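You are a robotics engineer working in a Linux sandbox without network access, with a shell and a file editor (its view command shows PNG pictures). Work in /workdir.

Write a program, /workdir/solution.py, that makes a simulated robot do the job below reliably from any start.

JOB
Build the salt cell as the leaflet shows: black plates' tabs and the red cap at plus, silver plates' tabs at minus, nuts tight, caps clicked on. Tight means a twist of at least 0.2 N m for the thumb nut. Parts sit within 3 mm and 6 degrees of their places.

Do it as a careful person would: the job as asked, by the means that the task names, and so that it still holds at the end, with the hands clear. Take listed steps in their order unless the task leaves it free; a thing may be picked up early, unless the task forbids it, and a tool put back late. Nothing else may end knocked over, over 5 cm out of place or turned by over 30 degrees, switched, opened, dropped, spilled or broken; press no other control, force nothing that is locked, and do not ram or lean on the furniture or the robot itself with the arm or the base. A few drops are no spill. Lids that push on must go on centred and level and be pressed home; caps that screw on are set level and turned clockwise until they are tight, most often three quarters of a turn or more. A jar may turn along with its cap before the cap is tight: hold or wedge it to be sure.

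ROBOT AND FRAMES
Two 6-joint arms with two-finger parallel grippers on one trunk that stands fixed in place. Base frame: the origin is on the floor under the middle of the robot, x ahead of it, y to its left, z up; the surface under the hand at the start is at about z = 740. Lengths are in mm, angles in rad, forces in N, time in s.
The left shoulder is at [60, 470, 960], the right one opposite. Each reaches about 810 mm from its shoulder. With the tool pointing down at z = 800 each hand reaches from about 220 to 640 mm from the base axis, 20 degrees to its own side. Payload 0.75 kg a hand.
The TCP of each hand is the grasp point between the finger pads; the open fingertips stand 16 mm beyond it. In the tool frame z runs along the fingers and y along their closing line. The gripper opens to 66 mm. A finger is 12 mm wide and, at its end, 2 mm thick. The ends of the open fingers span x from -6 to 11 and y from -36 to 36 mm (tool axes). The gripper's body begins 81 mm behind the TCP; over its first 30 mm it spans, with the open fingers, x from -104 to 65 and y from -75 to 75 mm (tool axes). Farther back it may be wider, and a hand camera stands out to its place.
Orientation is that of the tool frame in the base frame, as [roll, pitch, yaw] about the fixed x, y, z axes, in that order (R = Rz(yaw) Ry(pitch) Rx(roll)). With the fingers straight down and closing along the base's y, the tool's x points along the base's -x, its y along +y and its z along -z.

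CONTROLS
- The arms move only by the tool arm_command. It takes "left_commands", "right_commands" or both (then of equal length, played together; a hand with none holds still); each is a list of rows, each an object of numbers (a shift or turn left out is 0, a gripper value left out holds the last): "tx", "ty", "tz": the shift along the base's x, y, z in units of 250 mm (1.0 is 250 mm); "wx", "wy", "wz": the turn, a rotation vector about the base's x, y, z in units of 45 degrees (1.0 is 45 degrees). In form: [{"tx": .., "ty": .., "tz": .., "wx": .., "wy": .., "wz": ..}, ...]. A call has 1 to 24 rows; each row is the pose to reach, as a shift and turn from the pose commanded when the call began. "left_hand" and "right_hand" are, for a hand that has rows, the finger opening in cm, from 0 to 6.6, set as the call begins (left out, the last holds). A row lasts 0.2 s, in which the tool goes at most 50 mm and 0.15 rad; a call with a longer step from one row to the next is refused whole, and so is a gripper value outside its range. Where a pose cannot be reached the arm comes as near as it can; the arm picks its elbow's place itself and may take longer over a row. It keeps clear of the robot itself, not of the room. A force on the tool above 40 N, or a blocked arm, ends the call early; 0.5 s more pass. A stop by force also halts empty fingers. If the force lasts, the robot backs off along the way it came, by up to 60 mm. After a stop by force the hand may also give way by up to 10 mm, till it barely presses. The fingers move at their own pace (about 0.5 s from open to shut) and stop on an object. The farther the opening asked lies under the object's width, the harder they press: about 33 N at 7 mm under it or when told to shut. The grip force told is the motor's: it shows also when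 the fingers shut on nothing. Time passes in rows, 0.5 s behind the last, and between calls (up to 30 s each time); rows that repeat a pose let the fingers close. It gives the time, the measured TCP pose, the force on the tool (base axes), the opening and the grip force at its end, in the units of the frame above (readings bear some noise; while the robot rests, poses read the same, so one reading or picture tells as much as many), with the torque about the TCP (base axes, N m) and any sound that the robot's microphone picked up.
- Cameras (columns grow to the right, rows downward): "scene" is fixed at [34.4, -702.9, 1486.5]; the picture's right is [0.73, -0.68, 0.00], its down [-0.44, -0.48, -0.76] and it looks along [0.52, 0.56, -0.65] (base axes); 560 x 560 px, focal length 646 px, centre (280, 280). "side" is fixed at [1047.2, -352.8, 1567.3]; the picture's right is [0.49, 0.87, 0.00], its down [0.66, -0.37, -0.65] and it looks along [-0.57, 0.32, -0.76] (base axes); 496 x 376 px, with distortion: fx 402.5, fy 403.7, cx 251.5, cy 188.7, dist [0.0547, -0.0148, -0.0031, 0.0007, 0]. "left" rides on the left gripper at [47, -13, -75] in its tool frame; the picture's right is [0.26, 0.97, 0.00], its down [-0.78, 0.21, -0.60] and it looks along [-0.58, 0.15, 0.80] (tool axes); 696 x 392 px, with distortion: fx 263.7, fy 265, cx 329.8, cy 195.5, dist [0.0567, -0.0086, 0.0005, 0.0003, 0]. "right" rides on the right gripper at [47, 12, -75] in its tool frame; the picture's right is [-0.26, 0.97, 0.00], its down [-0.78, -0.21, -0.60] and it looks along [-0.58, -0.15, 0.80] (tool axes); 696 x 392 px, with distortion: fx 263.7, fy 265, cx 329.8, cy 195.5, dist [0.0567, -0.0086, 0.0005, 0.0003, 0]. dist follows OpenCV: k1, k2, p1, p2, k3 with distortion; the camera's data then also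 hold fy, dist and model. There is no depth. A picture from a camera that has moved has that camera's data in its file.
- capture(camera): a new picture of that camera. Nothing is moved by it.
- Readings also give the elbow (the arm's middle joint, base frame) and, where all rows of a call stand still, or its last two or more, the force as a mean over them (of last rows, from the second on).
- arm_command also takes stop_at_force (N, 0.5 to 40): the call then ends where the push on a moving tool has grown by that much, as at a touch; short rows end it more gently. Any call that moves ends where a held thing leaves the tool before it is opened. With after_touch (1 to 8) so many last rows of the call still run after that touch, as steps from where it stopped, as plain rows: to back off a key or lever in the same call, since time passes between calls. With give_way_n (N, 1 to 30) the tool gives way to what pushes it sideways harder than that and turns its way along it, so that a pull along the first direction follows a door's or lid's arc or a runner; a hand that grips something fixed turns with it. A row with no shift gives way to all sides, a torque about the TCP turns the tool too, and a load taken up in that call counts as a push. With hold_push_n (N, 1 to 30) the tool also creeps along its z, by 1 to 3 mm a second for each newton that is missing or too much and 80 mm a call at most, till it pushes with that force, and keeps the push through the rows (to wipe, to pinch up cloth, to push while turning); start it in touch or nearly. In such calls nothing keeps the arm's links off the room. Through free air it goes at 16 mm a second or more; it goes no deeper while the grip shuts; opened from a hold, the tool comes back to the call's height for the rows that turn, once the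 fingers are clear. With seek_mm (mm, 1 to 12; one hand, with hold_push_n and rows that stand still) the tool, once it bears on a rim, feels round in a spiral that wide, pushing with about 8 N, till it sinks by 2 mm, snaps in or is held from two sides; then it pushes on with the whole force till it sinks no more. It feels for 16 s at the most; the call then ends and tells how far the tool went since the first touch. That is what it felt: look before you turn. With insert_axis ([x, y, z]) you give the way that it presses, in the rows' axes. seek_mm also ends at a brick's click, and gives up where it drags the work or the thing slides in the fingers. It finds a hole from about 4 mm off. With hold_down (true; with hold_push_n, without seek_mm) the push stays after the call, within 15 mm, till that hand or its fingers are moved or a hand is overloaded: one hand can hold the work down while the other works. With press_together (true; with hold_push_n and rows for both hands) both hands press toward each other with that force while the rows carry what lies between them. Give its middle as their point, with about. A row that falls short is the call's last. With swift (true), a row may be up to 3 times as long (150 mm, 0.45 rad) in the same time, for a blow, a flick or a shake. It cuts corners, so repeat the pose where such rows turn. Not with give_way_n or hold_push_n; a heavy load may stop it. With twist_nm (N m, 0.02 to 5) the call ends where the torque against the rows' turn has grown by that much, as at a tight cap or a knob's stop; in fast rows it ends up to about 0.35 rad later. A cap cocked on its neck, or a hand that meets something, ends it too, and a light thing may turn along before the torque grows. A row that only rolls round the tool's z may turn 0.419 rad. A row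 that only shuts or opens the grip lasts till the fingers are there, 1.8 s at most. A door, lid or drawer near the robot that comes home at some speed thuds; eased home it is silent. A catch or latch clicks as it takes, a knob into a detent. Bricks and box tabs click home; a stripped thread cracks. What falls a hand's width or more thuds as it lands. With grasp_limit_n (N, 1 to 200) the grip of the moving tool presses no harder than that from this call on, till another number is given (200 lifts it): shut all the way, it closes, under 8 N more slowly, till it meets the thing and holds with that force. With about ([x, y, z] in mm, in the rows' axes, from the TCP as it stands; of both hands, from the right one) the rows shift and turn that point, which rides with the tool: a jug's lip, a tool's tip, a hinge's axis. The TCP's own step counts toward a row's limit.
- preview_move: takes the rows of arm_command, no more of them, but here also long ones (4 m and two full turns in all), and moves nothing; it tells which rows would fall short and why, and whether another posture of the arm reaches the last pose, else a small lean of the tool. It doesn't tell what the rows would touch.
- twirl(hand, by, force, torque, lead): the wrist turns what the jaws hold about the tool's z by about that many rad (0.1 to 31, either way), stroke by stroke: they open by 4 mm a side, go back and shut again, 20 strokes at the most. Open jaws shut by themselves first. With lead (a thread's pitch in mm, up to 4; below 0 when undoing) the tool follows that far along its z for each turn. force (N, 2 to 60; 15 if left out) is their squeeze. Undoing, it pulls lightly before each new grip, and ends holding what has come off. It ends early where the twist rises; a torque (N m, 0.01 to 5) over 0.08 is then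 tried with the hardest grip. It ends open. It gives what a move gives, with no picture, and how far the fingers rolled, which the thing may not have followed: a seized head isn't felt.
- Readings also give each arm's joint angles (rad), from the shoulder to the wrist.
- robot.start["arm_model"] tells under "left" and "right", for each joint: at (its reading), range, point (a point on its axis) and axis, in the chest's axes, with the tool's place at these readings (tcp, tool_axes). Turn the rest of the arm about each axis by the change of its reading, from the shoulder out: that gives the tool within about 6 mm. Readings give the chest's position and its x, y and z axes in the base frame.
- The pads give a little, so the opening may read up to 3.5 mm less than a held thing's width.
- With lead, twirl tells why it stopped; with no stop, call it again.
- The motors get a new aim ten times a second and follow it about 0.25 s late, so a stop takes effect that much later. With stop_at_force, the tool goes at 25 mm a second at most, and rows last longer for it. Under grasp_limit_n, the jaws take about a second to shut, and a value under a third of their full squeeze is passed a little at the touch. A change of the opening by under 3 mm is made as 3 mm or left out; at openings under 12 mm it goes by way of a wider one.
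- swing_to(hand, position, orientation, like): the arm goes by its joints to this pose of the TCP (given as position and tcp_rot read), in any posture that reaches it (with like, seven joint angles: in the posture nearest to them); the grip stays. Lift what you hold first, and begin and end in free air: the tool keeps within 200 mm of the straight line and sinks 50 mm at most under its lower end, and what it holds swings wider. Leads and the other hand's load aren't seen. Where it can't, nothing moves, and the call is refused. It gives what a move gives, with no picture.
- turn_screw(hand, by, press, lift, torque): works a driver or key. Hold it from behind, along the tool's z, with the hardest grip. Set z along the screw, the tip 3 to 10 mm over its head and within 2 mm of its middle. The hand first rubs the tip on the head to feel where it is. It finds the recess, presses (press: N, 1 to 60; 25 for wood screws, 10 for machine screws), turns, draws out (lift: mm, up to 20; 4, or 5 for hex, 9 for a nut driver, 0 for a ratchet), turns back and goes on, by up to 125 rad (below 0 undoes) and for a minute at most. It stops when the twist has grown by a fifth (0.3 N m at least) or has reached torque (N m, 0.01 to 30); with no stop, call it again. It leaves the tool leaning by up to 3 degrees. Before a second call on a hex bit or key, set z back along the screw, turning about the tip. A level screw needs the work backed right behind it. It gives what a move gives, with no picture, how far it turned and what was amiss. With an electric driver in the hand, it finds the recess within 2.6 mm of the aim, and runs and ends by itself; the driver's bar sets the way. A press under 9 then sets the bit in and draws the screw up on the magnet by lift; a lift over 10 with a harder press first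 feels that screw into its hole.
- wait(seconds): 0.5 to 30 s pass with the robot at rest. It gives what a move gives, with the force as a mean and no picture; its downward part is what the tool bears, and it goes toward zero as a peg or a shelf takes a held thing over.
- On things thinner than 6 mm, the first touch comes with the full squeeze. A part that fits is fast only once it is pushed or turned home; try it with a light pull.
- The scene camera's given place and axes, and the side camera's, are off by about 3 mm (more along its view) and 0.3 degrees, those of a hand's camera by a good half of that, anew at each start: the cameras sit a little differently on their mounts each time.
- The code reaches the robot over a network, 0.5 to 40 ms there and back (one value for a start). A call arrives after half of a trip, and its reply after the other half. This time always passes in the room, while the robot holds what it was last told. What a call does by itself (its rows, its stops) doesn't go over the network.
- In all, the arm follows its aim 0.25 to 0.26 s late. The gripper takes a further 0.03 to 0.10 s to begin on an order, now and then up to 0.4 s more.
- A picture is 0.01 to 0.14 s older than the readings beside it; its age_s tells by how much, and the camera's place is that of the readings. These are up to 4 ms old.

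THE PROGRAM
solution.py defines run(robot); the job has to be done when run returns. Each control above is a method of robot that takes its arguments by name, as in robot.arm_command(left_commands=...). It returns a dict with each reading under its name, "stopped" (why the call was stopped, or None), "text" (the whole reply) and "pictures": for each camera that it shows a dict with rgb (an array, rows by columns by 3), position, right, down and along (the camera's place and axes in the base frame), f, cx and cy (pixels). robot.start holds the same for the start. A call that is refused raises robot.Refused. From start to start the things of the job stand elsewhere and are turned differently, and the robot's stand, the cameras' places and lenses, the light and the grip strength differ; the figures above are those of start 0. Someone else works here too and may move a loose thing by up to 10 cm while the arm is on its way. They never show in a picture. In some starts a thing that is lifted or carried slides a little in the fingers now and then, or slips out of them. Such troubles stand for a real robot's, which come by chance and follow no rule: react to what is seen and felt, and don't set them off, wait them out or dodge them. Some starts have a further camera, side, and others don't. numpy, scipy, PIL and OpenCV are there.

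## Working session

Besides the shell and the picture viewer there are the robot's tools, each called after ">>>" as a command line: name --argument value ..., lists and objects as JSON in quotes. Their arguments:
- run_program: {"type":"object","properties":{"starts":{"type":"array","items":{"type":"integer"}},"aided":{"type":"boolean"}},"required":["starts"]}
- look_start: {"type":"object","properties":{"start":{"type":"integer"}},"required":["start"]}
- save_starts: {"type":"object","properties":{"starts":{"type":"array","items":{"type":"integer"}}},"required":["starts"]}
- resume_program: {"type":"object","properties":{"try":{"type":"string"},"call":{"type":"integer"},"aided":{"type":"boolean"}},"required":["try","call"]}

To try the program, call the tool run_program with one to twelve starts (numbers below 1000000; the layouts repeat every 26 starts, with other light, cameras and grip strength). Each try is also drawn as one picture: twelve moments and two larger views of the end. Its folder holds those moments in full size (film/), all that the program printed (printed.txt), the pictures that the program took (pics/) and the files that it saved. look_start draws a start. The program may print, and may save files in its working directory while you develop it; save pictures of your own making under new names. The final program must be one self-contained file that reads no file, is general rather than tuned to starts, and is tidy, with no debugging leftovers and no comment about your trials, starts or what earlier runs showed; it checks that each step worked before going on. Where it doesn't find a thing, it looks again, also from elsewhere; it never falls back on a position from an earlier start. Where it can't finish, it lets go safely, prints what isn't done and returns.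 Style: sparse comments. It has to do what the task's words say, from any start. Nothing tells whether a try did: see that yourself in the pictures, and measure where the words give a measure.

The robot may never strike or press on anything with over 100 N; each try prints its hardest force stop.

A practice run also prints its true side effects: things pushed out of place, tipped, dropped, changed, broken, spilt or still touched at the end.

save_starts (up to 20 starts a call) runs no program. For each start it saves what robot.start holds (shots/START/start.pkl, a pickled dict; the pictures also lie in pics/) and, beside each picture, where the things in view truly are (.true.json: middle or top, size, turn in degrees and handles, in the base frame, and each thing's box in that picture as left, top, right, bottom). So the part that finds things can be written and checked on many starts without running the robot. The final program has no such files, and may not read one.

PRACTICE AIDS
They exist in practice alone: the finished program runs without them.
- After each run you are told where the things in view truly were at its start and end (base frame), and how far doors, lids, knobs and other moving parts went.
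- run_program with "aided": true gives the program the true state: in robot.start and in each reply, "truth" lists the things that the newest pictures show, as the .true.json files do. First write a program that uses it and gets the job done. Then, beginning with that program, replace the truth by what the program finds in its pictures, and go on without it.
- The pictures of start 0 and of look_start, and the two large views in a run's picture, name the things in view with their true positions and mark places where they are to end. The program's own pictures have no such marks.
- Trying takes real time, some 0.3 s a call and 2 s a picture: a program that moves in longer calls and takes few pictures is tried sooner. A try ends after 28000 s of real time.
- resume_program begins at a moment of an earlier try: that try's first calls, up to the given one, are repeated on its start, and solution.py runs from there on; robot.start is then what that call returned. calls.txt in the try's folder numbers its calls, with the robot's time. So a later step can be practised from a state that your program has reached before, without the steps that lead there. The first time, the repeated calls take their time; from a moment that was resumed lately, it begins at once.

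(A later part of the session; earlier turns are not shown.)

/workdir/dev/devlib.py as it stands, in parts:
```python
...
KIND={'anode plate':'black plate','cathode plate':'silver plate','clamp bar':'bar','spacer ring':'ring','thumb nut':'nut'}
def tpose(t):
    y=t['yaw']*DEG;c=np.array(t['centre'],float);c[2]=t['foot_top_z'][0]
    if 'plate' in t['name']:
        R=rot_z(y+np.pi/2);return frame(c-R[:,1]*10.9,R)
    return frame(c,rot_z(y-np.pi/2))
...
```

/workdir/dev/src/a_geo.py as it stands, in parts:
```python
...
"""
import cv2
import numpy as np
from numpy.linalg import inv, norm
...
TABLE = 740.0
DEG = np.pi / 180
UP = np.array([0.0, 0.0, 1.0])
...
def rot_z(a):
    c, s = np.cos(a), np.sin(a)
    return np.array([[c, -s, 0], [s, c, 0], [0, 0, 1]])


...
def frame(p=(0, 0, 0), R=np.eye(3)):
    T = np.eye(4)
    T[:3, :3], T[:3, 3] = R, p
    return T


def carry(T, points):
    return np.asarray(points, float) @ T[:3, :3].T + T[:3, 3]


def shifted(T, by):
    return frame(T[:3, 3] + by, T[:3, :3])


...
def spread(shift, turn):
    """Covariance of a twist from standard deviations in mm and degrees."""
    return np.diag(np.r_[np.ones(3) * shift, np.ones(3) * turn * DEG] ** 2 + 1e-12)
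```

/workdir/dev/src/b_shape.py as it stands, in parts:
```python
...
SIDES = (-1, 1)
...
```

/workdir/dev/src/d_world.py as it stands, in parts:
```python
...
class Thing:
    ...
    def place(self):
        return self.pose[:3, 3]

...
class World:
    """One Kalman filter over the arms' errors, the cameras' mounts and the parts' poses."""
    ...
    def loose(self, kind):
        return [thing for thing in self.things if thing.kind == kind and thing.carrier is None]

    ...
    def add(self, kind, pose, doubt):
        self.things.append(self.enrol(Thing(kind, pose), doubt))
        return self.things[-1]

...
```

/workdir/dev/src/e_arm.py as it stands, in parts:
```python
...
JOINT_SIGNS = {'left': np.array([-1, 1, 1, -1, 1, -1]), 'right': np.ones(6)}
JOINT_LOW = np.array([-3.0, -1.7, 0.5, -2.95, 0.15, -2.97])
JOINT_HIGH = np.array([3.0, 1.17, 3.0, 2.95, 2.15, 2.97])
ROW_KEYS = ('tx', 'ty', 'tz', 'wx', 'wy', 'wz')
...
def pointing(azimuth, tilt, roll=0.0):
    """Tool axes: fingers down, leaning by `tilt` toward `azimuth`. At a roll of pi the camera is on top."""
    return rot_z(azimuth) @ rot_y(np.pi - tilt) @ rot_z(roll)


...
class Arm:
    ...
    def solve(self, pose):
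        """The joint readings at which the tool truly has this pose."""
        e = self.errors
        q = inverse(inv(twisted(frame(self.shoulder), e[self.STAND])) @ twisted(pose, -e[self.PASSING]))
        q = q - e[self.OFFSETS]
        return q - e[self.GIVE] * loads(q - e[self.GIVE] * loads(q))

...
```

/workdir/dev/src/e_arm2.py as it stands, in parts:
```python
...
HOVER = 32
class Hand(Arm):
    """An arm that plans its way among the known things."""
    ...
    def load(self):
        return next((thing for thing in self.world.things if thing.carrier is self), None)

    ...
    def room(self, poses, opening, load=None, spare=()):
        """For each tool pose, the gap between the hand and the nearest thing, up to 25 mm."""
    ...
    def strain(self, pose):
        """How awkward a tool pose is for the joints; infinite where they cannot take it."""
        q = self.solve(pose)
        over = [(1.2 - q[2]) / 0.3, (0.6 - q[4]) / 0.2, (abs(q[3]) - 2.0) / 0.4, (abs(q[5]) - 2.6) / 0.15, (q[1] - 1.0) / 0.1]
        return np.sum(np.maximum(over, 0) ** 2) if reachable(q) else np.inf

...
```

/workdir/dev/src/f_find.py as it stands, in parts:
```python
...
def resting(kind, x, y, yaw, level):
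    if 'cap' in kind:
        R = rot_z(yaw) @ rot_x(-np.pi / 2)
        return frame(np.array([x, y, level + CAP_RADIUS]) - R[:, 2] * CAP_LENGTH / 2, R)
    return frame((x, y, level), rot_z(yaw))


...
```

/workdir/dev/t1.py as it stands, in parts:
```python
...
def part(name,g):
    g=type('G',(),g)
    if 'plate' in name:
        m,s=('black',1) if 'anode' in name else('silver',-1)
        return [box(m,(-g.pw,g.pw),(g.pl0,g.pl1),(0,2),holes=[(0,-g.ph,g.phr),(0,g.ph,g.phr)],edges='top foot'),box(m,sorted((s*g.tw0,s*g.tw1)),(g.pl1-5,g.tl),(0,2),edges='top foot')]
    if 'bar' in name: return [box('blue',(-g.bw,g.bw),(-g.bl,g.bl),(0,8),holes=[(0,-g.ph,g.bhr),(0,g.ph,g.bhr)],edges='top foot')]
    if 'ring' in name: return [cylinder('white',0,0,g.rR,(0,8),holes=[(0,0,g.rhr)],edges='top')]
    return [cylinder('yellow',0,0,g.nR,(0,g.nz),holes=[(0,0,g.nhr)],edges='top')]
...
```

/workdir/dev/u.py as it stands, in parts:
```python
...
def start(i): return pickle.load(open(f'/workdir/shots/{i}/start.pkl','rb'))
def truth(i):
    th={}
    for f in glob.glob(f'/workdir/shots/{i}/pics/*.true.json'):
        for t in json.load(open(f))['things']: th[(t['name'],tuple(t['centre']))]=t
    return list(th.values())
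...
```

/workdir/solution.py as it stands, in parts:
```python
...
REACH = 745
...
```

```bash
cd /workdir/dev; cat src/f_find.py; cat mk.sh devlib.py devrun.py xh.py xh2.py eng.py
```

```text
# ---------------------------------------------------------------- finding things

STOCK = {'cell': 1, 'black plate': 3, 'silver plate': 2, 'bar': 1, 'nut': 2, 'red cap': 1, 'black cap': 1, 'ring': 8}
REACH = 745
GRID = 1.5
GRID_X, GRID_Y = np.meshgrid(np.arange(170, 830, GRID), np.arange(-760, 620, GRID), indexing='ij')
WITHIN_REACH = np.hypot(GRID_X - 60, abs(GRID_Y) - 470) < REACH


def resting(kind, x, y, yaw, level):
    if 'cap' in kind:
        R = rot_z(yaw) @ rot_x(-np.pi / 2)
        return frame(np.array([x, y, level + CAP_RADIUS]) - R[:, 2] * CAP_LENGTH / 2, R)
    return frame((x, y, level), rot_z(yaw))


def stencils(kind, yaw):
    """For each height of a kind's main colour: a filter that rewards its face and punishes what lies around it."""
    main = 'teal' if kind == 'cell' else MATERIALS[SHAPES[kind][0].material]
    faces = [s for s in SHAPES[kind] if MATERIALS[s.material] == main and s.edges]
    if 'cap' in kind:
        faces = [box(main, (-CAP_RADIUS, CAP_RADIUS), (-CAP_LENGTH / 2, CAP_LENGTH / 2), (0, CAP_RADIUS))]
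    half = int(max(norm(np.maximum(abs(s.lo), abs(s.hi))[:2]) for s in faces) / GRID) + 6
    spots = np.stack(np.meshgrid(*[np.arange(-half, half + 1) * GRID] * 2, [0], indexing='ij'), -1)[:, :, 0] @ rot_z(yaw)
    gaps = [s.distance(spots + s.middle * UP) for s in faces]
    outside = np.min(gaps, 0)
    filters = []
    for top in sorted({s.hi[2] for s in faces}):
        gap = np.min([g for g, s in zip(gaps, faces) if s.hi[2] == top], 0)
        face, around = gap < 0, (outside > 1) & (gap < 7)
        hole = np.any([norm(spots[..., :2] - (x, y), axis=-1) < r - 0.5 for x, y, r in faces[0].holes] or [0 * face], 0)
        face &= ~hole
        weights = face / face.sum() - around / around.sum()
        if kind == 'ring':
            weights = (weights + face / face.sum() - hole / hole.sum()) / 2
        filters.append((top, weights.astype(np.float32)))
    return main, filters


def candidates(view, kind, level, area):
    """Poses at which the picture's colours look like this kind, the best first."""
    features = colour_features(view.image)
    yaws = [0] if kind in ('ring', 'nut') else np.arange(0, np.pi * (1 if kind == 'bar' or 'cap' in kind else 2), 7.5 * DEG)
    rows, columns = np.nonzero(area)
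    window = np.s_[max(rows.min() - 60, 0):rows.max() + 60, max(columns.min() - 60, 0):columns.max() + 60]
    x, y = GRID_X[window], GRID_Y[window]
    maps, scores = {}, []
    for yaw in yaws:
        main, filters = stencils(kind, yaw)
        for top, _ in filters:
            if top not in maps:
                pixels = view.pixels(np.stack([x, y, np.full_like(x, level + top)], -1))
                seen = view.sample(features, pixels)
                like = seen[..., 2] + seen[..., 1] - seen[..., 0] if kind == 'ring' else np.exp(-strangeness(seen, main) ** 2 / 8)
                maps[top] = (like * view.visible(pixels)).astype(np.float32)
        scores.append(np.mean([cv2.filter2D(maps[top], -1, weights) for top, weights in filters], 0))
    best, turn = np.max(scores, 0) * area[window], np.argmax(scores, 0)
    peaks = np.argwhere((best == cv2.dilate(best, np.ones((11, 11)))) & (best > 0.1))
    peaks = sorted(map(tuple, peaks), key=lambda peak: -best[peak])[:6 * STOCK[kind]]
    return [(best[peak], resting(kind, x[peak], y[peak], yaws[turn[peak]], level)) for peak in peaks]


def try_out(view, kind, pose, others, doubt):
    """Fits one thing alone. Gives the share of its edges that are found, and its pose."""
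    basis = np.zeros((len(others) + 2, 6, 6))
    basis[1] = np.sqrt(doubt)
    unknowns, _, sought, found = view.fit([(SHAPES[kind], pose), *others], basis)
    whole = sum(len(solid.outline(carry(inv(pose), view.camera[:3, 3]))) for solid in SHAPES[kind])
    return found[0] / max(sought[0], 0.45 * whole), twisted(pose, basis[1] @ unknowns)
#!/bin/sh
cd /workdir/dev; cat src/*.py devlib.py devrun.py "$@" > /workdir/solution.py; python -m py_compile /workdir/solution.py

import pickle, time
np.set_printoptions(precision=2,suppress=True,linewidth=170)
KIND={'anode plate':'black plate','cathode plate':'silver plate','clamp bar':'bar','spacer ring':'ring','thumb nut':'nut'}
def tpose(t):
    y=t['yaw']*DEG;c=np.array(t['centre'],float);c[2]=t['foot_top_z'][0]
    if 'plate' in t['name']:
        R=rot_z(y+np.pi/2);return frame(c-R[:,1]*10.9,R)
    return frame(c,rot_z(y-np.pi/2))
def draw(v,bodies,s=1.5,box=None):
    im=cv2.resize((v.rgb*np.where(v.free>0,1,.7)[...,None]).astype(np.uint8),None,fx=s,fy=s,interpolation=cv2.INTER_CUBIC)
    pts,px,n,g,m,o=v.model_edges(bodies)
    if len(px):
        off,w=v.picture_edges(px,n,m,np.full(len(px),3.));ok=(w*np.exp(-.5*off**2)).max(1)>.2
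        for p,k in zip(px,ok): cv2.circle(im,tuple(np.round((p+.5)*s-.5).astype(int)),1,(0,255,0) if k else (255,0,255),-1)
    if box is not None: im=im[int(box[1]*s):int(box[3]*s),int(box[0]*s):int(box[2]*s)]
    return im
def bodies_of(w): return [(t.solids,t.pose) for t in w.things]
def tw(t): return np.r_[t[:3],t[3:]/DEG]

class Spy:
    def __init__(s,rb): s.rb=rb;s.start=rb.start;s.Refused=rb.Refused;s.log=[];s.n=0;s.truth=None
    def arm_command(s,**k):
        r=s.rb.arm_command(**k);s.n+=1;s.last=r
        if r['stopped']: print('  STOP',s.n,r['stopped'])
        for key in r:
            if 'reach' in key or 'sound' in key or 'heard' in key or 'micro' in key: print('  ',s.n,key,r[key])
        return r
    def capture(s,camera):
        r=s.rb.capture(camera=camera);s.n+=1;s.truth=r.get('truth');return r
    def __getattr__(s,k): return getattr(s.rb,k)
NPIC=[0]
def snap(v,w,tag,s=1.5):
    NPIC[0]+=1
    cv2.imwrite('d%03d_%s.jpg'%(NPIC[0],tag),draw(v,bodies_of(w),s)[...,::-1],[1,92])
def raw(rb,cam,tag):
    NPIC[0]+=1;p=rb.capture(camera=cam)['pictures'][cam]
    cv2.imwrite('d%03d_%s.png'%(NPIC[0],tag),np.asarray(p['rgb'])[...,::-1]);return p
def keep(name,w,*more):
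    A=[m for m in w.members if isinstance(m,Arm)];R=[a.robot for a in A]
    st=dict(doubt=w.doubt,members=[{k:(getattr(v,'side',None) if k=='carrier' else {kk:vv for kk,vv in v.items() if kk not in('truth','pictures')} if k=='reply' else v) for k,v in m.__dict__.items() if k not in('robot','world','camera','solids')} for m in w.members],things=[w.members.index(t) for t in w.things],more=more)
    pickle.dump(st,open(name+'.pkl','wb'));print('kept',name,'at call',R[0].n)
def restore(path,rb):
    st=pickle.load(open(path,'rb'));w=World();w.doubt=st['doubt'];arms={}
    for d in st['members']:
        if 'side' in d:
            m=Hand.__new__(Hand);m.__dict__.update(d);m.robot,m.world=rb,w;arms[m.side]=m
        else:
            m=Thing.__new__(Thing);m.__dict__.update(d);m.solids=SHAPES.get(m.kind,[])
        w.members.append(m)
    for m in w.members:
        if isinstance(m,Thing):
            m.carrier=arms.get(m.carrier)
            if m.kind in arms: arms[m.kind].camera=m
    w.things=[w.members[i] for i in st['things']]
    return w,arms

def radial(a,p): return heading(np.asarray(p)[:2]-a.shoulder[:2])
def viewpose(a,target,dist,az,tilt,roll,off=14):
    R=pointing(radial(a,target)+az*DEG,tilt*DEG,roll*DEG);ray=R@rot_y(-off*DEG)@UP
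    return frame(np.array(target)-ray*dist-R@a.camera.seat[:3,3],R)
def setup(rb,cellxy,tr):
    w=World();arms={h:Hand(rb,w,h) for h in('left','right')}
    w.add('cell',frame((*cellxy,TABLE)),spread([.5,.5,.05],[.02,.02,.1]))
    for t in tr: w.add(KIND[t['name']],tpose(t),spread([1,1,.1],[.05,.05,.7]))
    return w,arms
def calibrate(a,w,targets,rb):
    for target,dist,az,tilt,roll in targets:
        T=viewpose(a,target,dist,az,tilt,roll)
        if not a.reaches(a.solve(T)): print('unreach',a.solve(T));continue
        a.travel(T);p0=a.camera.pose;v=a.look()
        print(a.side,v.fitted,tw(twist_between(p0,a.camera.pose)),'err',tw(twist_between(T,a.pose)))

def near(w,kind,xy): return min((t for t in w.things if t.kind==kind),key=lambda t:norm(t.place[:2]-xy))
def pinch(R,height,clear=0.3):
    up=R.T@UP;tips=np.array([[-1.7,0,16.4],[8.5,0,16.4]]);low=tips[np.argmin(tips@up)]
    return low+up*(height-clear)
def F(a): return np.array(a.reply[a.side+'_contact_force'])
def servo(a,goal,tol=.6,n=6,tag='',look=True):
    for i in range(n):
        if look: v=a.look()
        G=goal();e=twist_between(a.pose,G);print('  ',tag,i,tw(e),F(a))
        if norm(e[:2])<tol and abs(e[2])<2: break
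        a.follow([a.solve(G)])
    return v if look else None
def truth_of(rb,name,xy):
    ts=[t for t in rb.truth or [] if name in t['name']]
    if ts: t=min(ts,key=lambda t:norm(np.array(t['centre'][:2])-xy));return {k:t[k] for k in t if k not in('box','name','size')}
import os,glob
for f in sorted(glob.glob('/workdir/dev/src/*.py')): exec(compile(open(f).read(),f,'exec'))
import pickle,json
from PIL import Image
np.set_printoptions(precision=2,suppress=True,linewidth=170)
def toolof(r,h): return frame(r[h+'_position'],Rotation.from_euler('xyz',r[h+'_tcp_rot']).as_matrix())
exec(open('/workdir/dev/devlib.py').read())
from u import save,tile,start,truth
```

```bash
cd /workdir/dev; cat x7.py; cat x6.py; cat u.py hp.py; python - <<'E'
import json
print(json.dumps(json.load(open('/workdir/shots/0/pics/000_scene.true.json')))[:5000])
E
ls /workdir/shots/0/pics /workdir/start0/pics
```

```text
def run(robot):
    rb=Spy(robot);w,arms=restore('/workdir/runs/007_start0/cal.pkl',rb);a=arms['right'];cell=w.things[0]
    pl=near(w,'silver plate',(588,-279))
    R=pointing(np.pi/2,36*DEG,np.pi);seat=inv(frame(np.array([0,-33,1])-R@pinch(R,4.3),R))
    G=lambda h:shifted(pl.pose@inv(seat),UP*h)
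    a.travel(G(45),opening=66);a.look();a.go(G(14));a.look();a.go(G(2),step=5);a.grip(0);w.put(pl,pl.pose,spread([1,1,1],[1,1,1]),a)
    def look():
        w.reset(pl.slots,spread(.3,1),1.0);return a.look()
    P=frame((620,-630,740),rot_z(-142*DEG))
    a.go(shifted(a.pose,UP*50));look();print(a.line(a.pose,shifted(P,UP*60)@inv(pl.seat))[::3]);a.go(shifted(P,UP*60)@inv(pl.seat));look()
    for k,(tilt,gy) in enumerate(((36,-33),(44,-33),(36,-10),(25,-33))):
        a.go(shifted(P,UP*(5 if k==0 else 0))@inv(pl.seat),step=6);print('put',pl.place,F(a))
        a.grip(66);w.put(pl,frame((*pl.place[:2],740),rot_z(heading(pl.pose[:3,0]))),spread([1.5,1.5,.05],[.05,.05,1.5]))
        R=pointing(np.pi/2,tilt*DEG,np.pi);seat=inv(frame(np.array([0,gy,0])-R@pinch(R,0,0),R))
        G=lambda h:shifted(pl.pose@inv(seat),UP*h)
        a.go(G(25));v=a.look();print(a.solve(G(0)),pl.match,truth_of(rb,'plate',pl.place[:2]),carry(pl.pose,(0,10.9,1)))
        a.follow([a.solve(G(h)) for h in (18,12,6,0,-3)]);print('down',tw(twist_between(a.pose,G(0))),F(a))
        a.grip(0);print('grip',a.opening,a.reply['right_finger_force'],F(a),tw(twist_between(a.pose,G(0))))
        w.put(pl,pl.pose,spread([1,1,1],[3,1,1]),a)
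        a.go(shifted(a.pose,UP*40));v=look();snap(v,w,'held');print(a.opening,vector_of(pl.pose[:3,:3])/DEG,pl.match,truth_of(rb,'plate',pl.place[:2]))
        a.go(shifted(a.pose,[-100,60,60]),step=45);a.go(shifted(a.pose,[100,-60,-60]),step=45);v=look();print(a.opening,vector_of(pl.pose[:3,:3])/DEG,pl.match,truth_of(rb,'plate',pl.place[:2]))
        if a.opening<30: break
def run(robot):
    rb=Spy(robot);w,arms=restore('/workdir/runs/007_start0/cal.pkl',rb);a=arms['right'];cell=w.things[0]
    pl=near(w,'silver plate',(588,-279))
    R=pointing(np.pi/2,36*DEG,np.pi);seat=inv(frame(np.array([0,-33,1])-R@pinch(R,4.3),R))
    G=lambda h:shifted(pl.pose@inv(seat),UP*h)
    print(a.solve(G(0)))
    a.travel(G(45),opening=66);a.look();a.go(G(14))
    v=servo(a,lambda:G(14),1.5,3,'over');snap(v,w,'over')
    a.go(G(0),step=5);v=a.look();print('down',tw(twist_between(a.pose,G(0))),F(a));snap(v,w,'down')
    a.grip(0);print(a.opening,a.reply['right_finger_force'],F(a))
    w.put(pl,pl.pose,spread([1,1,1],[1,1,1]),a)
    a.go(shifted(a.pose,UP*30));v=a.look();snap(v,w,'held');print(tw(twist_between(seat,pl.seat)),vector_of(pl.pose[:3,:3])/DEG,pl.match,pl.sought,pl.place,truth_of(rb,'plate',pl.place[:2]))
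    H=lambda h,nose=0:cell.pose@frame((0,-40,ROD_TOP+h),rot_x(nose*DEG))@frame((0,40,0))@inv(pl.seat)
    def off(): return carry(inv(cell.pose)@pl.pose,[(0,-40,0),(0,40,0)]).ravel()-[0,-40,90,0,40,90]
    def look():
        w.reset(pl.slots,spread(.2,.2),1.0);return a.look()
    print(a.solve(H(0)),a.solve(H(-64)))
    a.travel(H(30));v=look();snap(v,w,'above');a.go(H(10,2),step=8);v=look();snap(v,w,'above');print(off(),truth_of(rb,'plate',pl.place[:2]),carry(pl.pose,(0,10.9,1)))
    keep('plate',w)
    for i in range(12):
        a.follow([a.solve(H(h,2)) for h in (16,10,6,3)]);o1=off()
        a.follow([a.solve(H(h,2)) for h in (0,-3,-6)]);o2=off();f=F(a)
        v=look();print(i,o1,o2[:3],off(),f,truth_of(rb,'plate',pl.place[:2])['tilt'])
        if i%5==0: snap(v,w,'poke')
        if i>7 and off()[2]<-4 and off()[5]<-2: break
    a.go(H(-65),step=6);v=look();snap(v,w,'low');print(off(),F(a),truth_of(rb,'plate',pl.place[:2]))
    a.grip(62);a.go(shifted(a.pose,UP*80));v=look();print(truth_of(rb,'plate',pl.place[:2]))
import numpy as np,cv2,pickle,json,glob
from PIL import Image
from scipy.spatial.transform import Rotation as Rot
np.set_printoptions(precision=2,suppress=True,linewidth=170)
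def K(p): return np.array([[p['f'],0,p['cx']],[0,p.get('fy',p['f']),p['cy']],[0,0,1.]])
def D(p): return np.array(p.get('dist',np.zeros(5)),float)
def CR(p): return Rot.from_matrix(np.array([p['right'],p['down'],p['along']]).T).as_matrix()
def proj(p,X,R=None,c=None):
    R=CR(p) if R is None else R; c=np.array(p['position']) if c is None else c
    Y=(np.atleast_2d(X)-c)@R
    return cv2.projectPoints(Y.astype(float),np.zeros(3),np.zeros(3),K(p),D(p))[0][:,0]
def back(p,uv,z,R=None,c=None):
    R=CR(p) if R is None else R; c=np.array(p['position']) if c is None else c
    n=cv2.undistortPoints(np.array(uv,float).reshape(-1,1,2),K(p),D(p))[:,0]
    d=np.c_[n,np.ones(len(n))]@R.T
    return c+d*((z-c[2])/d[:,2])[:,None]
def start(i): return pickle.load(open(f'/workdir/shots/{i}/start.pkl','rb'))
def truth(i):
    th={}
    for f in glob.glob(f'/workdir/shots/{i}/pics/*.true.json'):
        for t in json.load(open(f))['things']: th[(t['name'],tuple(t['centre']))]=t
    return list(th.values())
def save(name,im,s=1):
    if s!=1: im=cv2.resize(im,None,fx=s,fy=s,interpolation=cv2.INTER_CUBIC)
    Image.fromarray(im).save(f'/workdir/v/{name}.png')
def tile(ims,n):
    h=max(i.shape[0] for i in ims); w=max(i.shape[1] for i in ims)
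    ims=[np.pad(i,((0,h-i.shape[0]),(0,w-i.shape[1]),(0,0))) for i in ims]
    while len(ims)%n: ims.append(np.zeros_like(ims[0]))
    return np.vstack([np.hstack(ims[j:j+n]) for j in range(0,len(ims),n)])
from eng import *
G,scenes,V=pickle.load(open('ba1.pkl','rb'))
P=[]
for st in (7,19,0):
    P+=[l['pic'] for l in pickle.load(open(f'/workdir/runs/006_start{st}/log.pkl','rb')) if l['tag']=='cal']
    if st==7: P+=[l['pic'] for l in pickle.load(open('/workdir/runs/005_start7/log.pkl','rb')) if l['tag']=='cell' and l['kind']=='cap' and l['h'] in('left','right')]
WB={}
def hv(i):
    d=V[i];k=d['st'],d['h']
    if k not in WB:
        c=[View(P[j],e['pose']@e['mount'],e['mount'],66).table_colour() for j,e in list(enumerate(V))[::6] if (e['st'],e['h'])==k];WB[k]=np.median([x for x in c if x is not None],0)
    v=View(P[i],d['pose']@d['mount'],d['mount'],66);v.balance(WB[k]);return v
{"time_s": 0.0, "things": [{"name": "anode plate", "centre": [658.0, 278.0, 755.0], "size": [152.0, 50.0, 2.0], "yaw": 163.0, "tilt": 0, "foot_top_z": [754.0, 756.0], "box": [138, 178, 215, 205]}, {"name": "spacer ring", "centre": [442.0, 304.0, 744.0], "size": [17.0, 17.0, 8.0], "yaw": -94.0, "tilt": 0, "foot_top_z": [740.0, 748.0]}, {"name": "spacer ring", "centre": [468.0, -301.0, 744.0], "size": [17.0, 17.0, 8.0], "yaw": 27.0, "tilt": 0, "foot_top_z": [740.0, 748.0], "box": [301, 399, 314, 412]}, {"name": "cathode plate", "centre": [588.0, -279.0, 755.0], "size": [152.0, 50.0, 2.0], "yaw": -172.0, "tilt": 0, "foot_top_z": [754.0, 756.0], "box": [311, 317, 386, 389]}, {"name": "spacer ring", "centre": [323.0, -66.0, 744.0], "size": [17.0, 17.0, 8.0], "yaw": 165.0, "tilt": 0, "foot_top_z": [740.0, 748.0], "box": [125, 361, 138, 373]}, {"name": "spacer ring", "centre": [652.0, -59.0, 744.0],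 "size": [17.0, 17.0, 8.0], "yaw": 40.0, "tilt": 0, "foot_top_z": [740.0, 748.0], "box": [281, 266, 291, 276]}, {"name": "anode plate", "centre": [634.0, 201.0, 755.0], "size": [152.0, 50.0, 2.0], "yaw": 163.0, "tilt": 0, "foot_top_z": [754.0, 756.0], "box": [149, 196, 230, 226]}, {"name": "spacer ring", "centre": [562.0, 433.0, 744.0], "size": [17.0, 17.0, 8.0], "yaw": 125.0, "tilt": 0, "foot_top_z": [740.0, 748.0], "box": [97, 178, 102, 185]}, {"name": "spacer ring", "centre": [362.0, -323.0, 744.0], "size": [17.0, 17.0, 8.0], "yaw": 5.0, "tilt": 0, "foot_top_z": [740.0, 748.0], "box": [256, 451, 270, 466]}, {"name": "cathode plate", "centre": [599.0, -358.0, 755.0], "size": [152.0, 50.0, 2.0], "yaw": -172.0, "tilt": 0, "foot_top_z": [754.0, 756.0], "box": [356, 340, 431, 417]}, {"name": "spacer ring", "centre": [463.0, 146.0, 744.0], "size": [17.0, 17.0, 8.0], "yaw": -97.0, "tilt": 0, "foot_top_z": [740.0, 748.0], "box": [127, 259, 138, 268]}, {"name": "spacer ring", "centre": [359.0, -393.0, 744.0], "size": [17.0, 17.0, 8.0], "yaw": 49.0, "tilt": 0, "foot_top_z": [740.0, 748.0], "box": [291, 487, 305, 502]}, {"name": "anode plate", "centre": [611.0, 125.0, 755.0], "size": [152.0, 50.0, 2.0], "yaw": 163.0, "tilt": 0, "foot_top_z": [754.0, 756.0], "box": [162, 217, 246, 249]}, {"name": "clamp bar", "centre": [600.0, -439.0, 758.0], "size": [120.0, 28.0, 8.0], "yaw": 8.0, "tilt": 0, "foot_top_z": [754.0, 762.0], "box": [413, 375, 472, 441]}, {"name": "thumb nut", "centre": [425.0, -116.0, 747.0], "size": [24.0, 24.0, 15.0], "yaw": -53.0, "tilt": 0, "foot_top_z": [740.0, 755.0], "box": [196, 341, 213, 357]}, {"name": "thumb nut", "centre": [445.0, -197.0, 747.0], "size": [24.0, 24.0, 15.0], "yaw": 143.0, "tilt": 0, "foot_top_z": [740.0, 755.0], "box": [240, 362, 257, 379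]}]}
/workdir/shots/0/pics:
000_left.json
000_left.png
000_left.true.json
000_right.json
000_right.png
000_right.true.json
000_scene.json
000_scene.png
000_scene.true.json
000_side.json
000_side.png
000_side.true.json

/workdir/start0/pics:
000_left.json
000_left.png
000_right.json
000_right.png
000_scene.json
000_scene.png
000_side.json
000_side.png
```

View /workdir/start0/pics/000_scene.png

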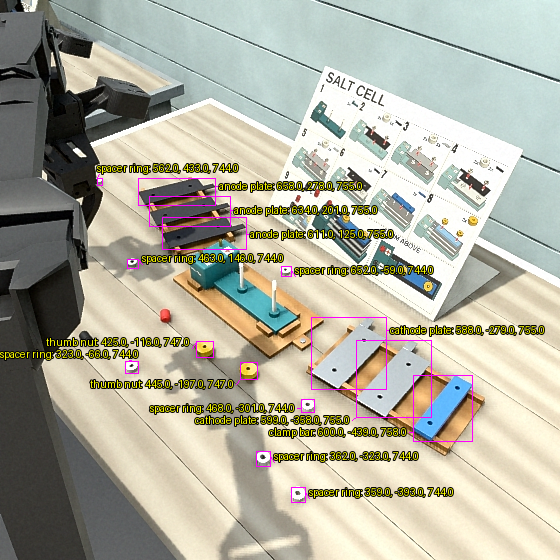

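View /workdir/start0/pics/000_side.png

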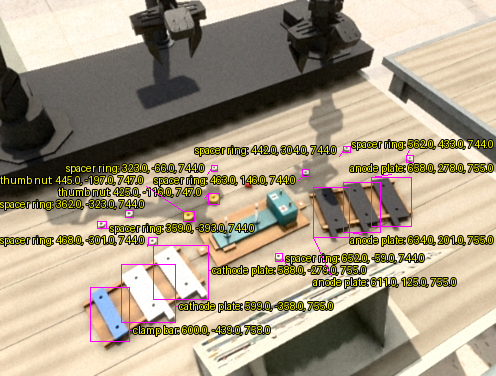

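```bash
cd /workdir/dev; cat lay.py; python - <<'E'
from eng import *
det=pickle.load(open('det.pkl','rb'))
print(list(det.keys())[:10]); print(det[(0,'cell')][:2], det.get((0,'red cap')))
for i in range(26):
    tr=truth(i)
    c=np.round(np.array(det[(i,'cell')][0][3:5])/50)*50
    s='%2d cell %s'%(i,c)
    for n,tag in (('anode plate','B'),('cathode plate','S'),('clamp bar','bar'),('thumb nut','N')):
        s+=' '+tag+' '+' '.join('(%d,%d)'%tuple(t['centre'][:2]) for t in sorted(tr,key=lambda t:t['centre'][1]) if t['name']==n)
        if tag in('B','S'): s+=' y%d'%[t['yaw'] for t in tr if t['name']==n][0]
    print(s)
    print('      R',' '.join('(%d,%d)'%tuple(t['centre'][:2]) for t in sorted(tr,key=lambda t:t['centre'][1]) if t['name']=='spacer ring'))
E
```

```text
import json,glob
for i in range(26):
    th={}
    for f in glob.glob(f'shots/{i}/pics/*.true.json'):
        for t in json.load(open(f))['things']:
            th[(t['name'],tuple(t['centre']))]=t
    out={}
    for (n,c),t in sorted(th.items()):
        out.setdefault(n,[]).append((int(c[0]),int(c[1]))+((int(t['yaw']),) if 'plate' in n or 'bar' in n else ())+(('T',t['tilt']) if t['tilt'] else ()))
    print(i,{k.split()[0]:v for k,v in out.items()})
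print(th)
[(0, 'cell'), (0, 'black plate'), (0, 'silver plate'), (0, 'bar'), (0, 'nut'), (0, 'red cap'), (0, 'black cap'), (0, 'ring'), (1, 'cell'), (1, 'black plate')]
[[   0.59    0.97   -1.    547.88  -95.56   -0.05]
 [   0.42    0.34   -1.    547.77 -124.78    0.24]] [[   0.49    0.91   -1.    431.55   10.11  149.63]
 [   0.23    0.56   -1.    609.58   51.14    3.35]
 [   0.18    0.08   -1.    653.25 -410.09   -0.38]
 [   0.17    0.     -1.    659.   -458.5     0.  ]]
 0 cell [ 550. -100.] B (611,125) (634,201) (658,278) y163 S (599,-358) (588,-279) y-172 bar (600,-439) N (445,-197) (425,-116)
      R (359,-393) (362,-323) (468,-301) (323,-66) (652,-59) (463,146) (442,304) (562,433)
 1 cell [600. -50.] B (691,230) (650,299) (610,369) y-150 S (631,-300) (631,-220) y180 bar (620,-380) N (435,-35) (385,-1)
      R (433,-441) (505,-369) (460,-124) (383,-47) (467,43) (354,89) (357,202) (487,206)
 2 cell [ 550. -100.] B (555,169) (564,249) (573,328) y173 S (567,-394) (563,-314) y-177 bar (560,-475) N (446,-194) (380,-20)
      R (401,-491) (454,-277) (353,-261) (428,-65) (343,131) (309,174) (694,234) (422,269)
 3 cell [ 550. -150.] B (494,117) (491,197) (488,277) y-178 S (600,-434) (595,-354) y-176 bar (594,-515) N (424,-270) (452,-180)
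      R (454,-384) (275,-324) (484,-299) (632,-157) (651,-112) (411,-91) (349,96) (618,96)
 4 cell [ 550. -150.] B (624,131) (625,211) (627,291) y179 S (542,-428) (562,-351) y166 bar (511,-503) N (428,-129) (439,-29)
      R (323,-435) (371,-230) (413,-198) (698,-153) (497,37) (364,44) (421,145) (409,203)
 5 cell [ 550. -100.] B (475,180) (498,257) (520,334) y163 S (612,-356) (615,-276) y178 bar (598,-436) N (301,-213) (408,-101)
      R (431,-421) (407,-345) (445,-263) (369,-260) (457,-184) (351,10) (622,178) (342,247)
 6 cell [600. -50.] B (625,177) (656,251) (687,325) y157 S (550,-339) (542,-260) y-174 bar (547,-420) N (456,-124) (419,-28)
      R (669,-282) (357,-263) (466,-175) (333,-70) (480,240) (469,300) (449,350) (380,361)
 7 cell [ 550. -200.] B (607,67) (598,147) (590,226) y-174 S (711,-432) (695,-354) y-169 bar (716,-513) N (399,-336) (343,-215)
      R (580,-507) (434,-501) (440,-187) (349,-106) (375,-15) (359,90) (477,100) (379,215)
 8 cell [ 550. -100.] B (631,147) (647,225) (662,304) y169 S (577,-375) (577,-295) y-180 bar (566,-456) N (432,-268) (385,19)
      R (402,-415) (356,-356) (399,-203) (464,-75) (357,-24) (395,217) (446,278) (462,367)
 9 cell [550. -50.] B (534,198) (566,271) (599,345) y156 S (581,-350) (581,-270) y180 bar (570,-430) N (360,-156) (414,-104)
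      R (528,-547) (371,-443) (351,-320) (418,-179) (338,20) (641,94) (395,184) (382,230)
10 cell [600. -50.] B (570,130) (562,209) (554,289) y-174 S (609,-372) (579,-298) y-159 bar (627,-451) N (466,-226) (331,-147)
      R (270,-407) (399,-140) (399,6) (332,19) (401,45) (448,99) (671,387) (536,417)
11 cell [ 550. -200.] B (551,76) (555,156) (559,236) y177 S (537,-477) (557,-399) y166 bar (507,-552) N (338,-210) (338,-48)
      R (439,-207) (660,-202) (397,-175) (331,-127) (400,-123) (263,-57) (416,43) (371,49)
12 cell [600. -50.] B (643,137) (629,216) (614,295) y-170 S (531,-371) (526,-291) y-177 bar (524,-451) N (421,-104) (447,-39)
      R (312,-393) (416,-342) (275,-215) (413,-163) (432,11) (378,199) (479,220) (548,374)
13 cell [ 550. -100.] B (600,192) (599,272) (599,352) y-180 S (497,-393) (509,-314) y172 bar (475,-471) N (424,-191) (407,22)
      R (345,-292) (317,-142) (365,-26) (459,-25) (591,96) (536,104) (641,115) (440,397)
14 cell [ 550. -150.] B (550,122) (565,200) (580,279) y169 S (629,-402) (625,-322) y-177 bar (621,-482) N (439,-130) (384,-48)
      R (520,-492) (419,-479) (412,-372) (447,-299) (664,-83) (373,60) (397,124) (422,169)
15 cell [ 550. -100.] B (587,134) (604,212) (621,290) y168 S (531,-368) (528,-288) y-178 bar (522,-448) N (383,-232) (449,-83)
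      R (644,-403) (365,-317) (662,-288) (407,-177) (340,-103) (477,99) (397,151) (727,325)
16 cell [650. -50.] B (620,168) (606,246) (592,325) y-170 S (581,-350) (581,-270) y180 bar (570,-430) N (441,-252) (397,-86)
      R (673,-503) (310,-337) (350,-233) (331,-49) (387,38) (257,164) (413,173) (451,175)
17 cell [ 550. -100.] B (641,142) (625,220) (610,299) y-169 S (603,-383) (618,-304) y170 bar (578,-460) N (370,-168) (445,-123)
      R (327,-371) (456,-330) (433,-247) (454,-167) (469,-5) (435,237) (478,254) (415,386)
18 cell [ 550. -100.] B (608,183) (626,261) (645,339) y167 S (623,-372) (627,-292) y177 bar (608,-451) N (356,-208) (445,-106)
      R (556,-539) (442,-363) (445,-166) (336,-41) (451,-7) (449,81) (413,186) (502,398)
19 cell [600. -50.] B (653,194) (675,271) (697,348) y164 S (653,-334) (658,-254) y176 bar (637,-413) N (467,-83) (515,-9)
      R (546,-301) (480,-230) (379,-209) (420,8) (400,49) (452,190) (547,237) (505,353)
20 cell [ 550. -200.] B (565,50) (554,129) (544,209) y-172 S (600,-475) (599,-395) y-179 bar (589,-555) N (391,-274) (451,-157)
      R (487,-633) (357,-402) (470,-391) (438,-267) (286,-204) (436,-47) (306,226) (712,256)
21 cell [ 550. -150.] B (596,95) (598,175) (600,255) y179 S (591,-416) (593,-336) y178 bar (578,-496) N (417,-207) (424,-110)
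      R (734,-497) (393,-314) (352,-294) (686,-207) (654,-141) (463,139) (370,198) (608,353)
22 cell [ 550. -200.] B (625,84) (593,157) (560,230) y-156 S (567,-443) (538,-368) y-159 bar (586,-521) N (332,-217) (407,-165)
      R (413,-501) (284,-250) (685,-198) (635,-65) (311,-33) (400,28) (304,154) (364,239)
23 cell [ 550. -100.] B (520,161) (514,241) (508,320) y-176 S (657,-365) (696,-294) y152 bar (610,-430) N (310,-123) (467,-121)
      R (497,-449) (457,-237) (417,-193) (642,-190) (416,3) (361,134) (346,247) (748,291)
24 cell [ 550. -100.] B (592,121) (620,196) (647,271) y160 S (622,-357) (623,-277) y179 bar (609,-437) N (260,-160) (392,-110)
      R (483,-529) (386,-437) (435,-160) (394,-42) (397,1) (456,162) (323,353) (378,370)
25 cell [ 550. -100.] B (573,187) (577,267) (580,347) y178 S (586,-367) (597,-288) y172 bar (564,-445) N (435,-110) (450,-59)
      R (700,-388) (333,-242) (255,-156) (333,-125) (348,-56) (472,60) (696,147) (455,266)
```

```bash
cd /workdir/dev; python - <<'E'
from eng import *
s=start(0)
print(s['arm_model']['right']['range'], s['arm_model']['left']['range'])
det=pickle.load(open('det.pkl','rb'))
for i in (16,9,10,12): print(i,det[(i,'cell')][:2,3:5].ravel())
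E
cat x5.py | head -30; grep -n "calibrate" x*.py | head; cat /workdir/runs/017_start0/calls.txt | tail -5; ls /workdir/runs/017_start0
```

```text
[[-3.05433, 3.05433], [-1.81514, 1.22173], [0.0, 0.0], [0.03491, 3.10669], [-3.05433, 3.05433], [-1.8326, 2.19911], [-3.05433, 3.05433]] [[-3.05433, 3.05433], [-1.81514, 1.22173], [0.0, 0.0], [0.03491, 3.10669], [-3.05433, 3.05433], [-1.8326, 2.19911], [-3.05433, 3.05433]]
16 [627.79 -51.9  548.94 -41.27]
9 [560.08 -73.52 554.28 -93.46]
10 [610.63 -62.47 611.56 -54.6 ]
12 [620.23 -57.17 627.54 -46.76]
def run(robot):
    rb=Spy(robot);w,arms=restore('/workdir/runs/012_start0/ring.pkl',rb);a=arms['right'];cell=w.things[0];ring=a.load
    rod=lambda:carry(cell.pose,(0,-ROD_Y,ROD_TOP))
    R2=pointing(radial(a,rod())-18*DEG,36*DEG,np.pi);rad=rot_z(radial(a,rod()))
    H=lambda h:frame(rod()+UP*h-R2@ring.seat[:3,3],R2)
    def off(): return (ring.place-rod())@rad
    def look():
        w.reset(ring.slots,spread(.2,.2),1.0);return a.look()
    for i in range(30):
        a.follow([a.solve(H(14)),a.solve(H(9)),a.solve(H(5)),a.solve(H(2))]);o1=off()
        a.follow([a.solve(H(-1)),a.solve(H(-4)),a.solve(H(-7))]);o2=off();f=F(a)@rad
        v=look();print(i,o1,o2,off(),f,vector_of(ring.pose[:3,:3]@rot_z(-heading(ring.pose[:3,0])))/DEG)
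        if i%5==0: snap(v,w,'poke')
x1.py:11:def calibrate(a,w,targets,rb):
x1.py:25:    calibrate(a,w,[(c,260,0,0,0),(k,240,0,10,-70),(c,220,35,30,-150),(c,200,60,30,-170),(k,200,-40,30,160),(c,240,-20,20,100),(k,200,30,20,40),(c,200,20,0,-20)],rb)
xh.py:11:def calibrate(a,w,targets,rb):
49 105.5 s arm_command
50 105.6 s capture
51 107.8 s arm_command
52 109.9 s arm_command
53 110.0 s capture
calls.txt
d001_held.jpg
d002_held.jpg
film
film.png
pics
printed.txt
solution.py
```

```bash
cd /workdir/dev; cat > src/g_plan.py <<'E'


# ---------------------------------------------------------------- choosing grips

# Per kind: width between the pads, opening to approach it, the pinched spot, and that spot's height over the fingertips.
GRIPS = {
    'ring': (17, 34, (0, 0, 4), 3.7),
    'nut': (24, 42, (0, 0, 9), 5.5),
    'bar': (28, 46, (0, -33, 4), 4.0),
    'black plate': (50, 66, (0, -33, 1), 4.3),
    'silver plate': (50, 66, (0, -33, 1), 4.3),
    'red cap': (16, 34, (0, 0, 11), 5.5),
    'black cap': (16, 34, (0, 0, 11), 5.5),
}
PAD = np.concatenate([np.linspace(a, b, 150) for a, b in (
    ((-17.8, 0, -30), (-2.7, 0, 16.4)), ((-2.7, 0, 16.4), (9.3, 0, 16.4)), ((9.3, 0, 16.4), (17.2, 0, -30)))])
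Grip = namedtuple('Grip', 'seat cost exact')
Leg = namedtuple('Leg', 'cost hand part turn seat berth')


def turns(step):
    return [frame(R=rot_z(a * DEG)) for a in range(0, 360, step)]


def twins(kind):
    """The turns that leave a kind as it is."""
    return turns({'ring': 12, 'nut': 12, 'bar': 180}.get(kind, 360))


def grips(kind, level):
    """The ways to hold a kind that rests at this height. It is pinched along its x, with the tool leaning along its y.

    Only with the camera on top is the view good enough for exact work.
    """
    _, _, spot, height = GRIPS[kind]
    rest = resting(kind, 0, 0, 0, level)
    found = []
    for side in (1,) if len(twins(kind)) > 1 else SIDES:
        pinched = carry(rest, np.multiply(spot, [1, side, 1]))
        for roll, tilts in ((np.pi, (12, 20, 28, 35, 39, 42)), (0, (0, 12, 25, 35, 45, 52))):
            for tilt in tilts:
                R = pointing(side * np.pi / 2, tilt * DEG, roll)
                rise = PAD @ R[2] - (PAD @ R[2]).min() - min(height, pinched[2] - TABLE - 0.3)
                middle = PAD[np.nonzero(np.diff(rise > 0))[0]].mean(0)
                found.append(Grip(inv(frame(pinched - R @ middle, R)) @ rest, ((tilt - 33) / 20) ** 2, roll > 0))
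    return found


def ratings(hand, poses, opening, rise, spare):
    """What it costs to come down on each of these tool poses from `rise` above."""
    costs = np.array([hand.strain(pose) for pose in poses])
    for index in np.nonzero(costs < np.inf)[0]:
        column = [shifted(poses[index], height * UP) for height in np.linspace(0, rise, int(rise / 30) + 2)]
        costs[index] = max(costs[index], hand.strain(column[-1]))
        if costs[index] < np.inf:
            gap = hand.room(column, opening, spare=spare).min()
            costs[index] += np.inf if gap < 1 else (max(8 - gap, 0) / 3) ** 2 + 3 * hand.nears_leaflet(column, opening)
    return costs


class Errand:
    """Taking a part to one of several berths, which it is to come down on from `rise` above."""

    def __init__(self, kind, berths, rise=HOVER, spare=(), exact=False):
        self.kind, self.berths, self.rise, self.spare, self.exact = kind, berths, rise, list(spare), exact
        self.known = {}

    def ending(self, hand, seat, part):
        key = hand, seat.round(3).tobytes()
        if key not in self.known:
            poses = [berth @ inv(seat) for berth in self.berths]
            self.known[key] = (ratings(hand, poses, GRIPS[self.kind][1], self.rise, self.spare + [part]),
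                               np.array([hand.solve(pose)[5] for pose in poses]))
        return self.known[key]

    def leg(self, hands, part, pose=None):
        """The cheapest way to do it in one go, from where the part lies or from `pose`."""
        pose = part.pose if pose is None else pose
        best = Leg(np.inf, *[None] * 5)
        level = carry(pose, (part.low + part.high) / 2)[2] - resting(self.kind, 0, 0, 0, 0)[2, :3] @ (part.low + part.high) / 2
        level -= resting(self.kind, 0, 0, 0, 0)[2, 3]
        for hand in hands:
            if max(min(norm((p[:3, 3] - hand.shoulder)[:2]) for p in poses) for poses in ([pose], self.berths)) > REACH + 50:
                continue
            for grip in sorted(grips(self.kind, max(round(level), TABLE)), key=lambda g: g.cost):
                if grip.cost >= best.cost or self.exact and not grip.exact:
                    continue
                ending, last_roll = self.ending(hand, grip.seat, part)
                if grip.cost + ending.min() >= best.cost:
                    continue
                poses = [pose @ turn @ inv(grip.seat) for turn in twins(self.kind)]
                first_roll = np.array([hand.solve(p)[5] for p in poses])[:, None]
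                costs = ratings(hand, poses, GRIPS[self.kind][1], HOVER, [part])[:, None] + ending + grip.cost
                costs += 0.3 * abs(first_roll - last_roll) + 0.1 * abs(first_roll - hand.q[5])
                i, j = np.unravel_index(costs.argmin(), costs.shape)
                if costs[i, j] < best.cost:
                    best = Leg(costs[i, j], hand, part, twins(self.kind)[i], grip.seat, self.berths[j])
        return best
E
python - <<'E'
import re
p='/workdir/dev/src/a_geo.py';s=open(p).read()
s=s.replace("import cv2\n","from collections import namedtuple\n\nimport cv2\n");open(p,'w').write(s)
p='/workdir/dev/src/e_arm.py';s=open(p).read()
s=s.replace("JOINT_LOW = np.array([-3.0, -1.7, 0.5, -2.95, 0.15, -2.97])","JOINT_LOW = np.array([-3.0, -1.7, 0.5, -2.95, 0.15, -3.02])").replace("2.15, 2.97])","2.15, 3.02])");open(p,'w').write(s)
E
cat > p1.py <<'E'
from eng import *
import sys,time
det=pickle.load(open('det.pkl','rb'))
def cellxy(i):
    c=np.round(np.array(det[(i,'cell')][0][3:5])/50)*50; c[0]=min(c[0],600); return c
class RB: pass
def mk(i):
    rb=RB();rb.start=start(i);w=World();H=[Hand(rb,w,h) for h in('right','left')]
    w.add('cell',frame((*cellxy(i),TABLE)),spread(1,1))
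    tr=truth(i)
    for t in tr: w.add(KIND[t['name']],tpose(t),spread(1,1))
    for k in('black plate','silver plate'):
        ps=sorted(w.loose(k),key=lambda t:t.place[1]);mid=ps[1] if k[0]=='b' else ps[0]
        w.add('rack',frame((*mid.place[:2],TABLE),mid.pose[:3,:3]),spread(1,1))
    return w,H
E
grep -n "RACK" src/*.py | head; ls old/src2 | head -20
```

```text
src/b_shape.py:130:RACK_TOP, RACK_PITCH = 14, 80
src/b_shape.py:152:             *[box('wood', (-117, 117), sorted((s * 48, s * 56)), (0, RACK_TOP - 0.1), edges='') for s in SIDES]],
a_geo.py
b_shape.py
c_view.py
d_world.py
e_arm.py
e_arm2.py
f_find.py
```

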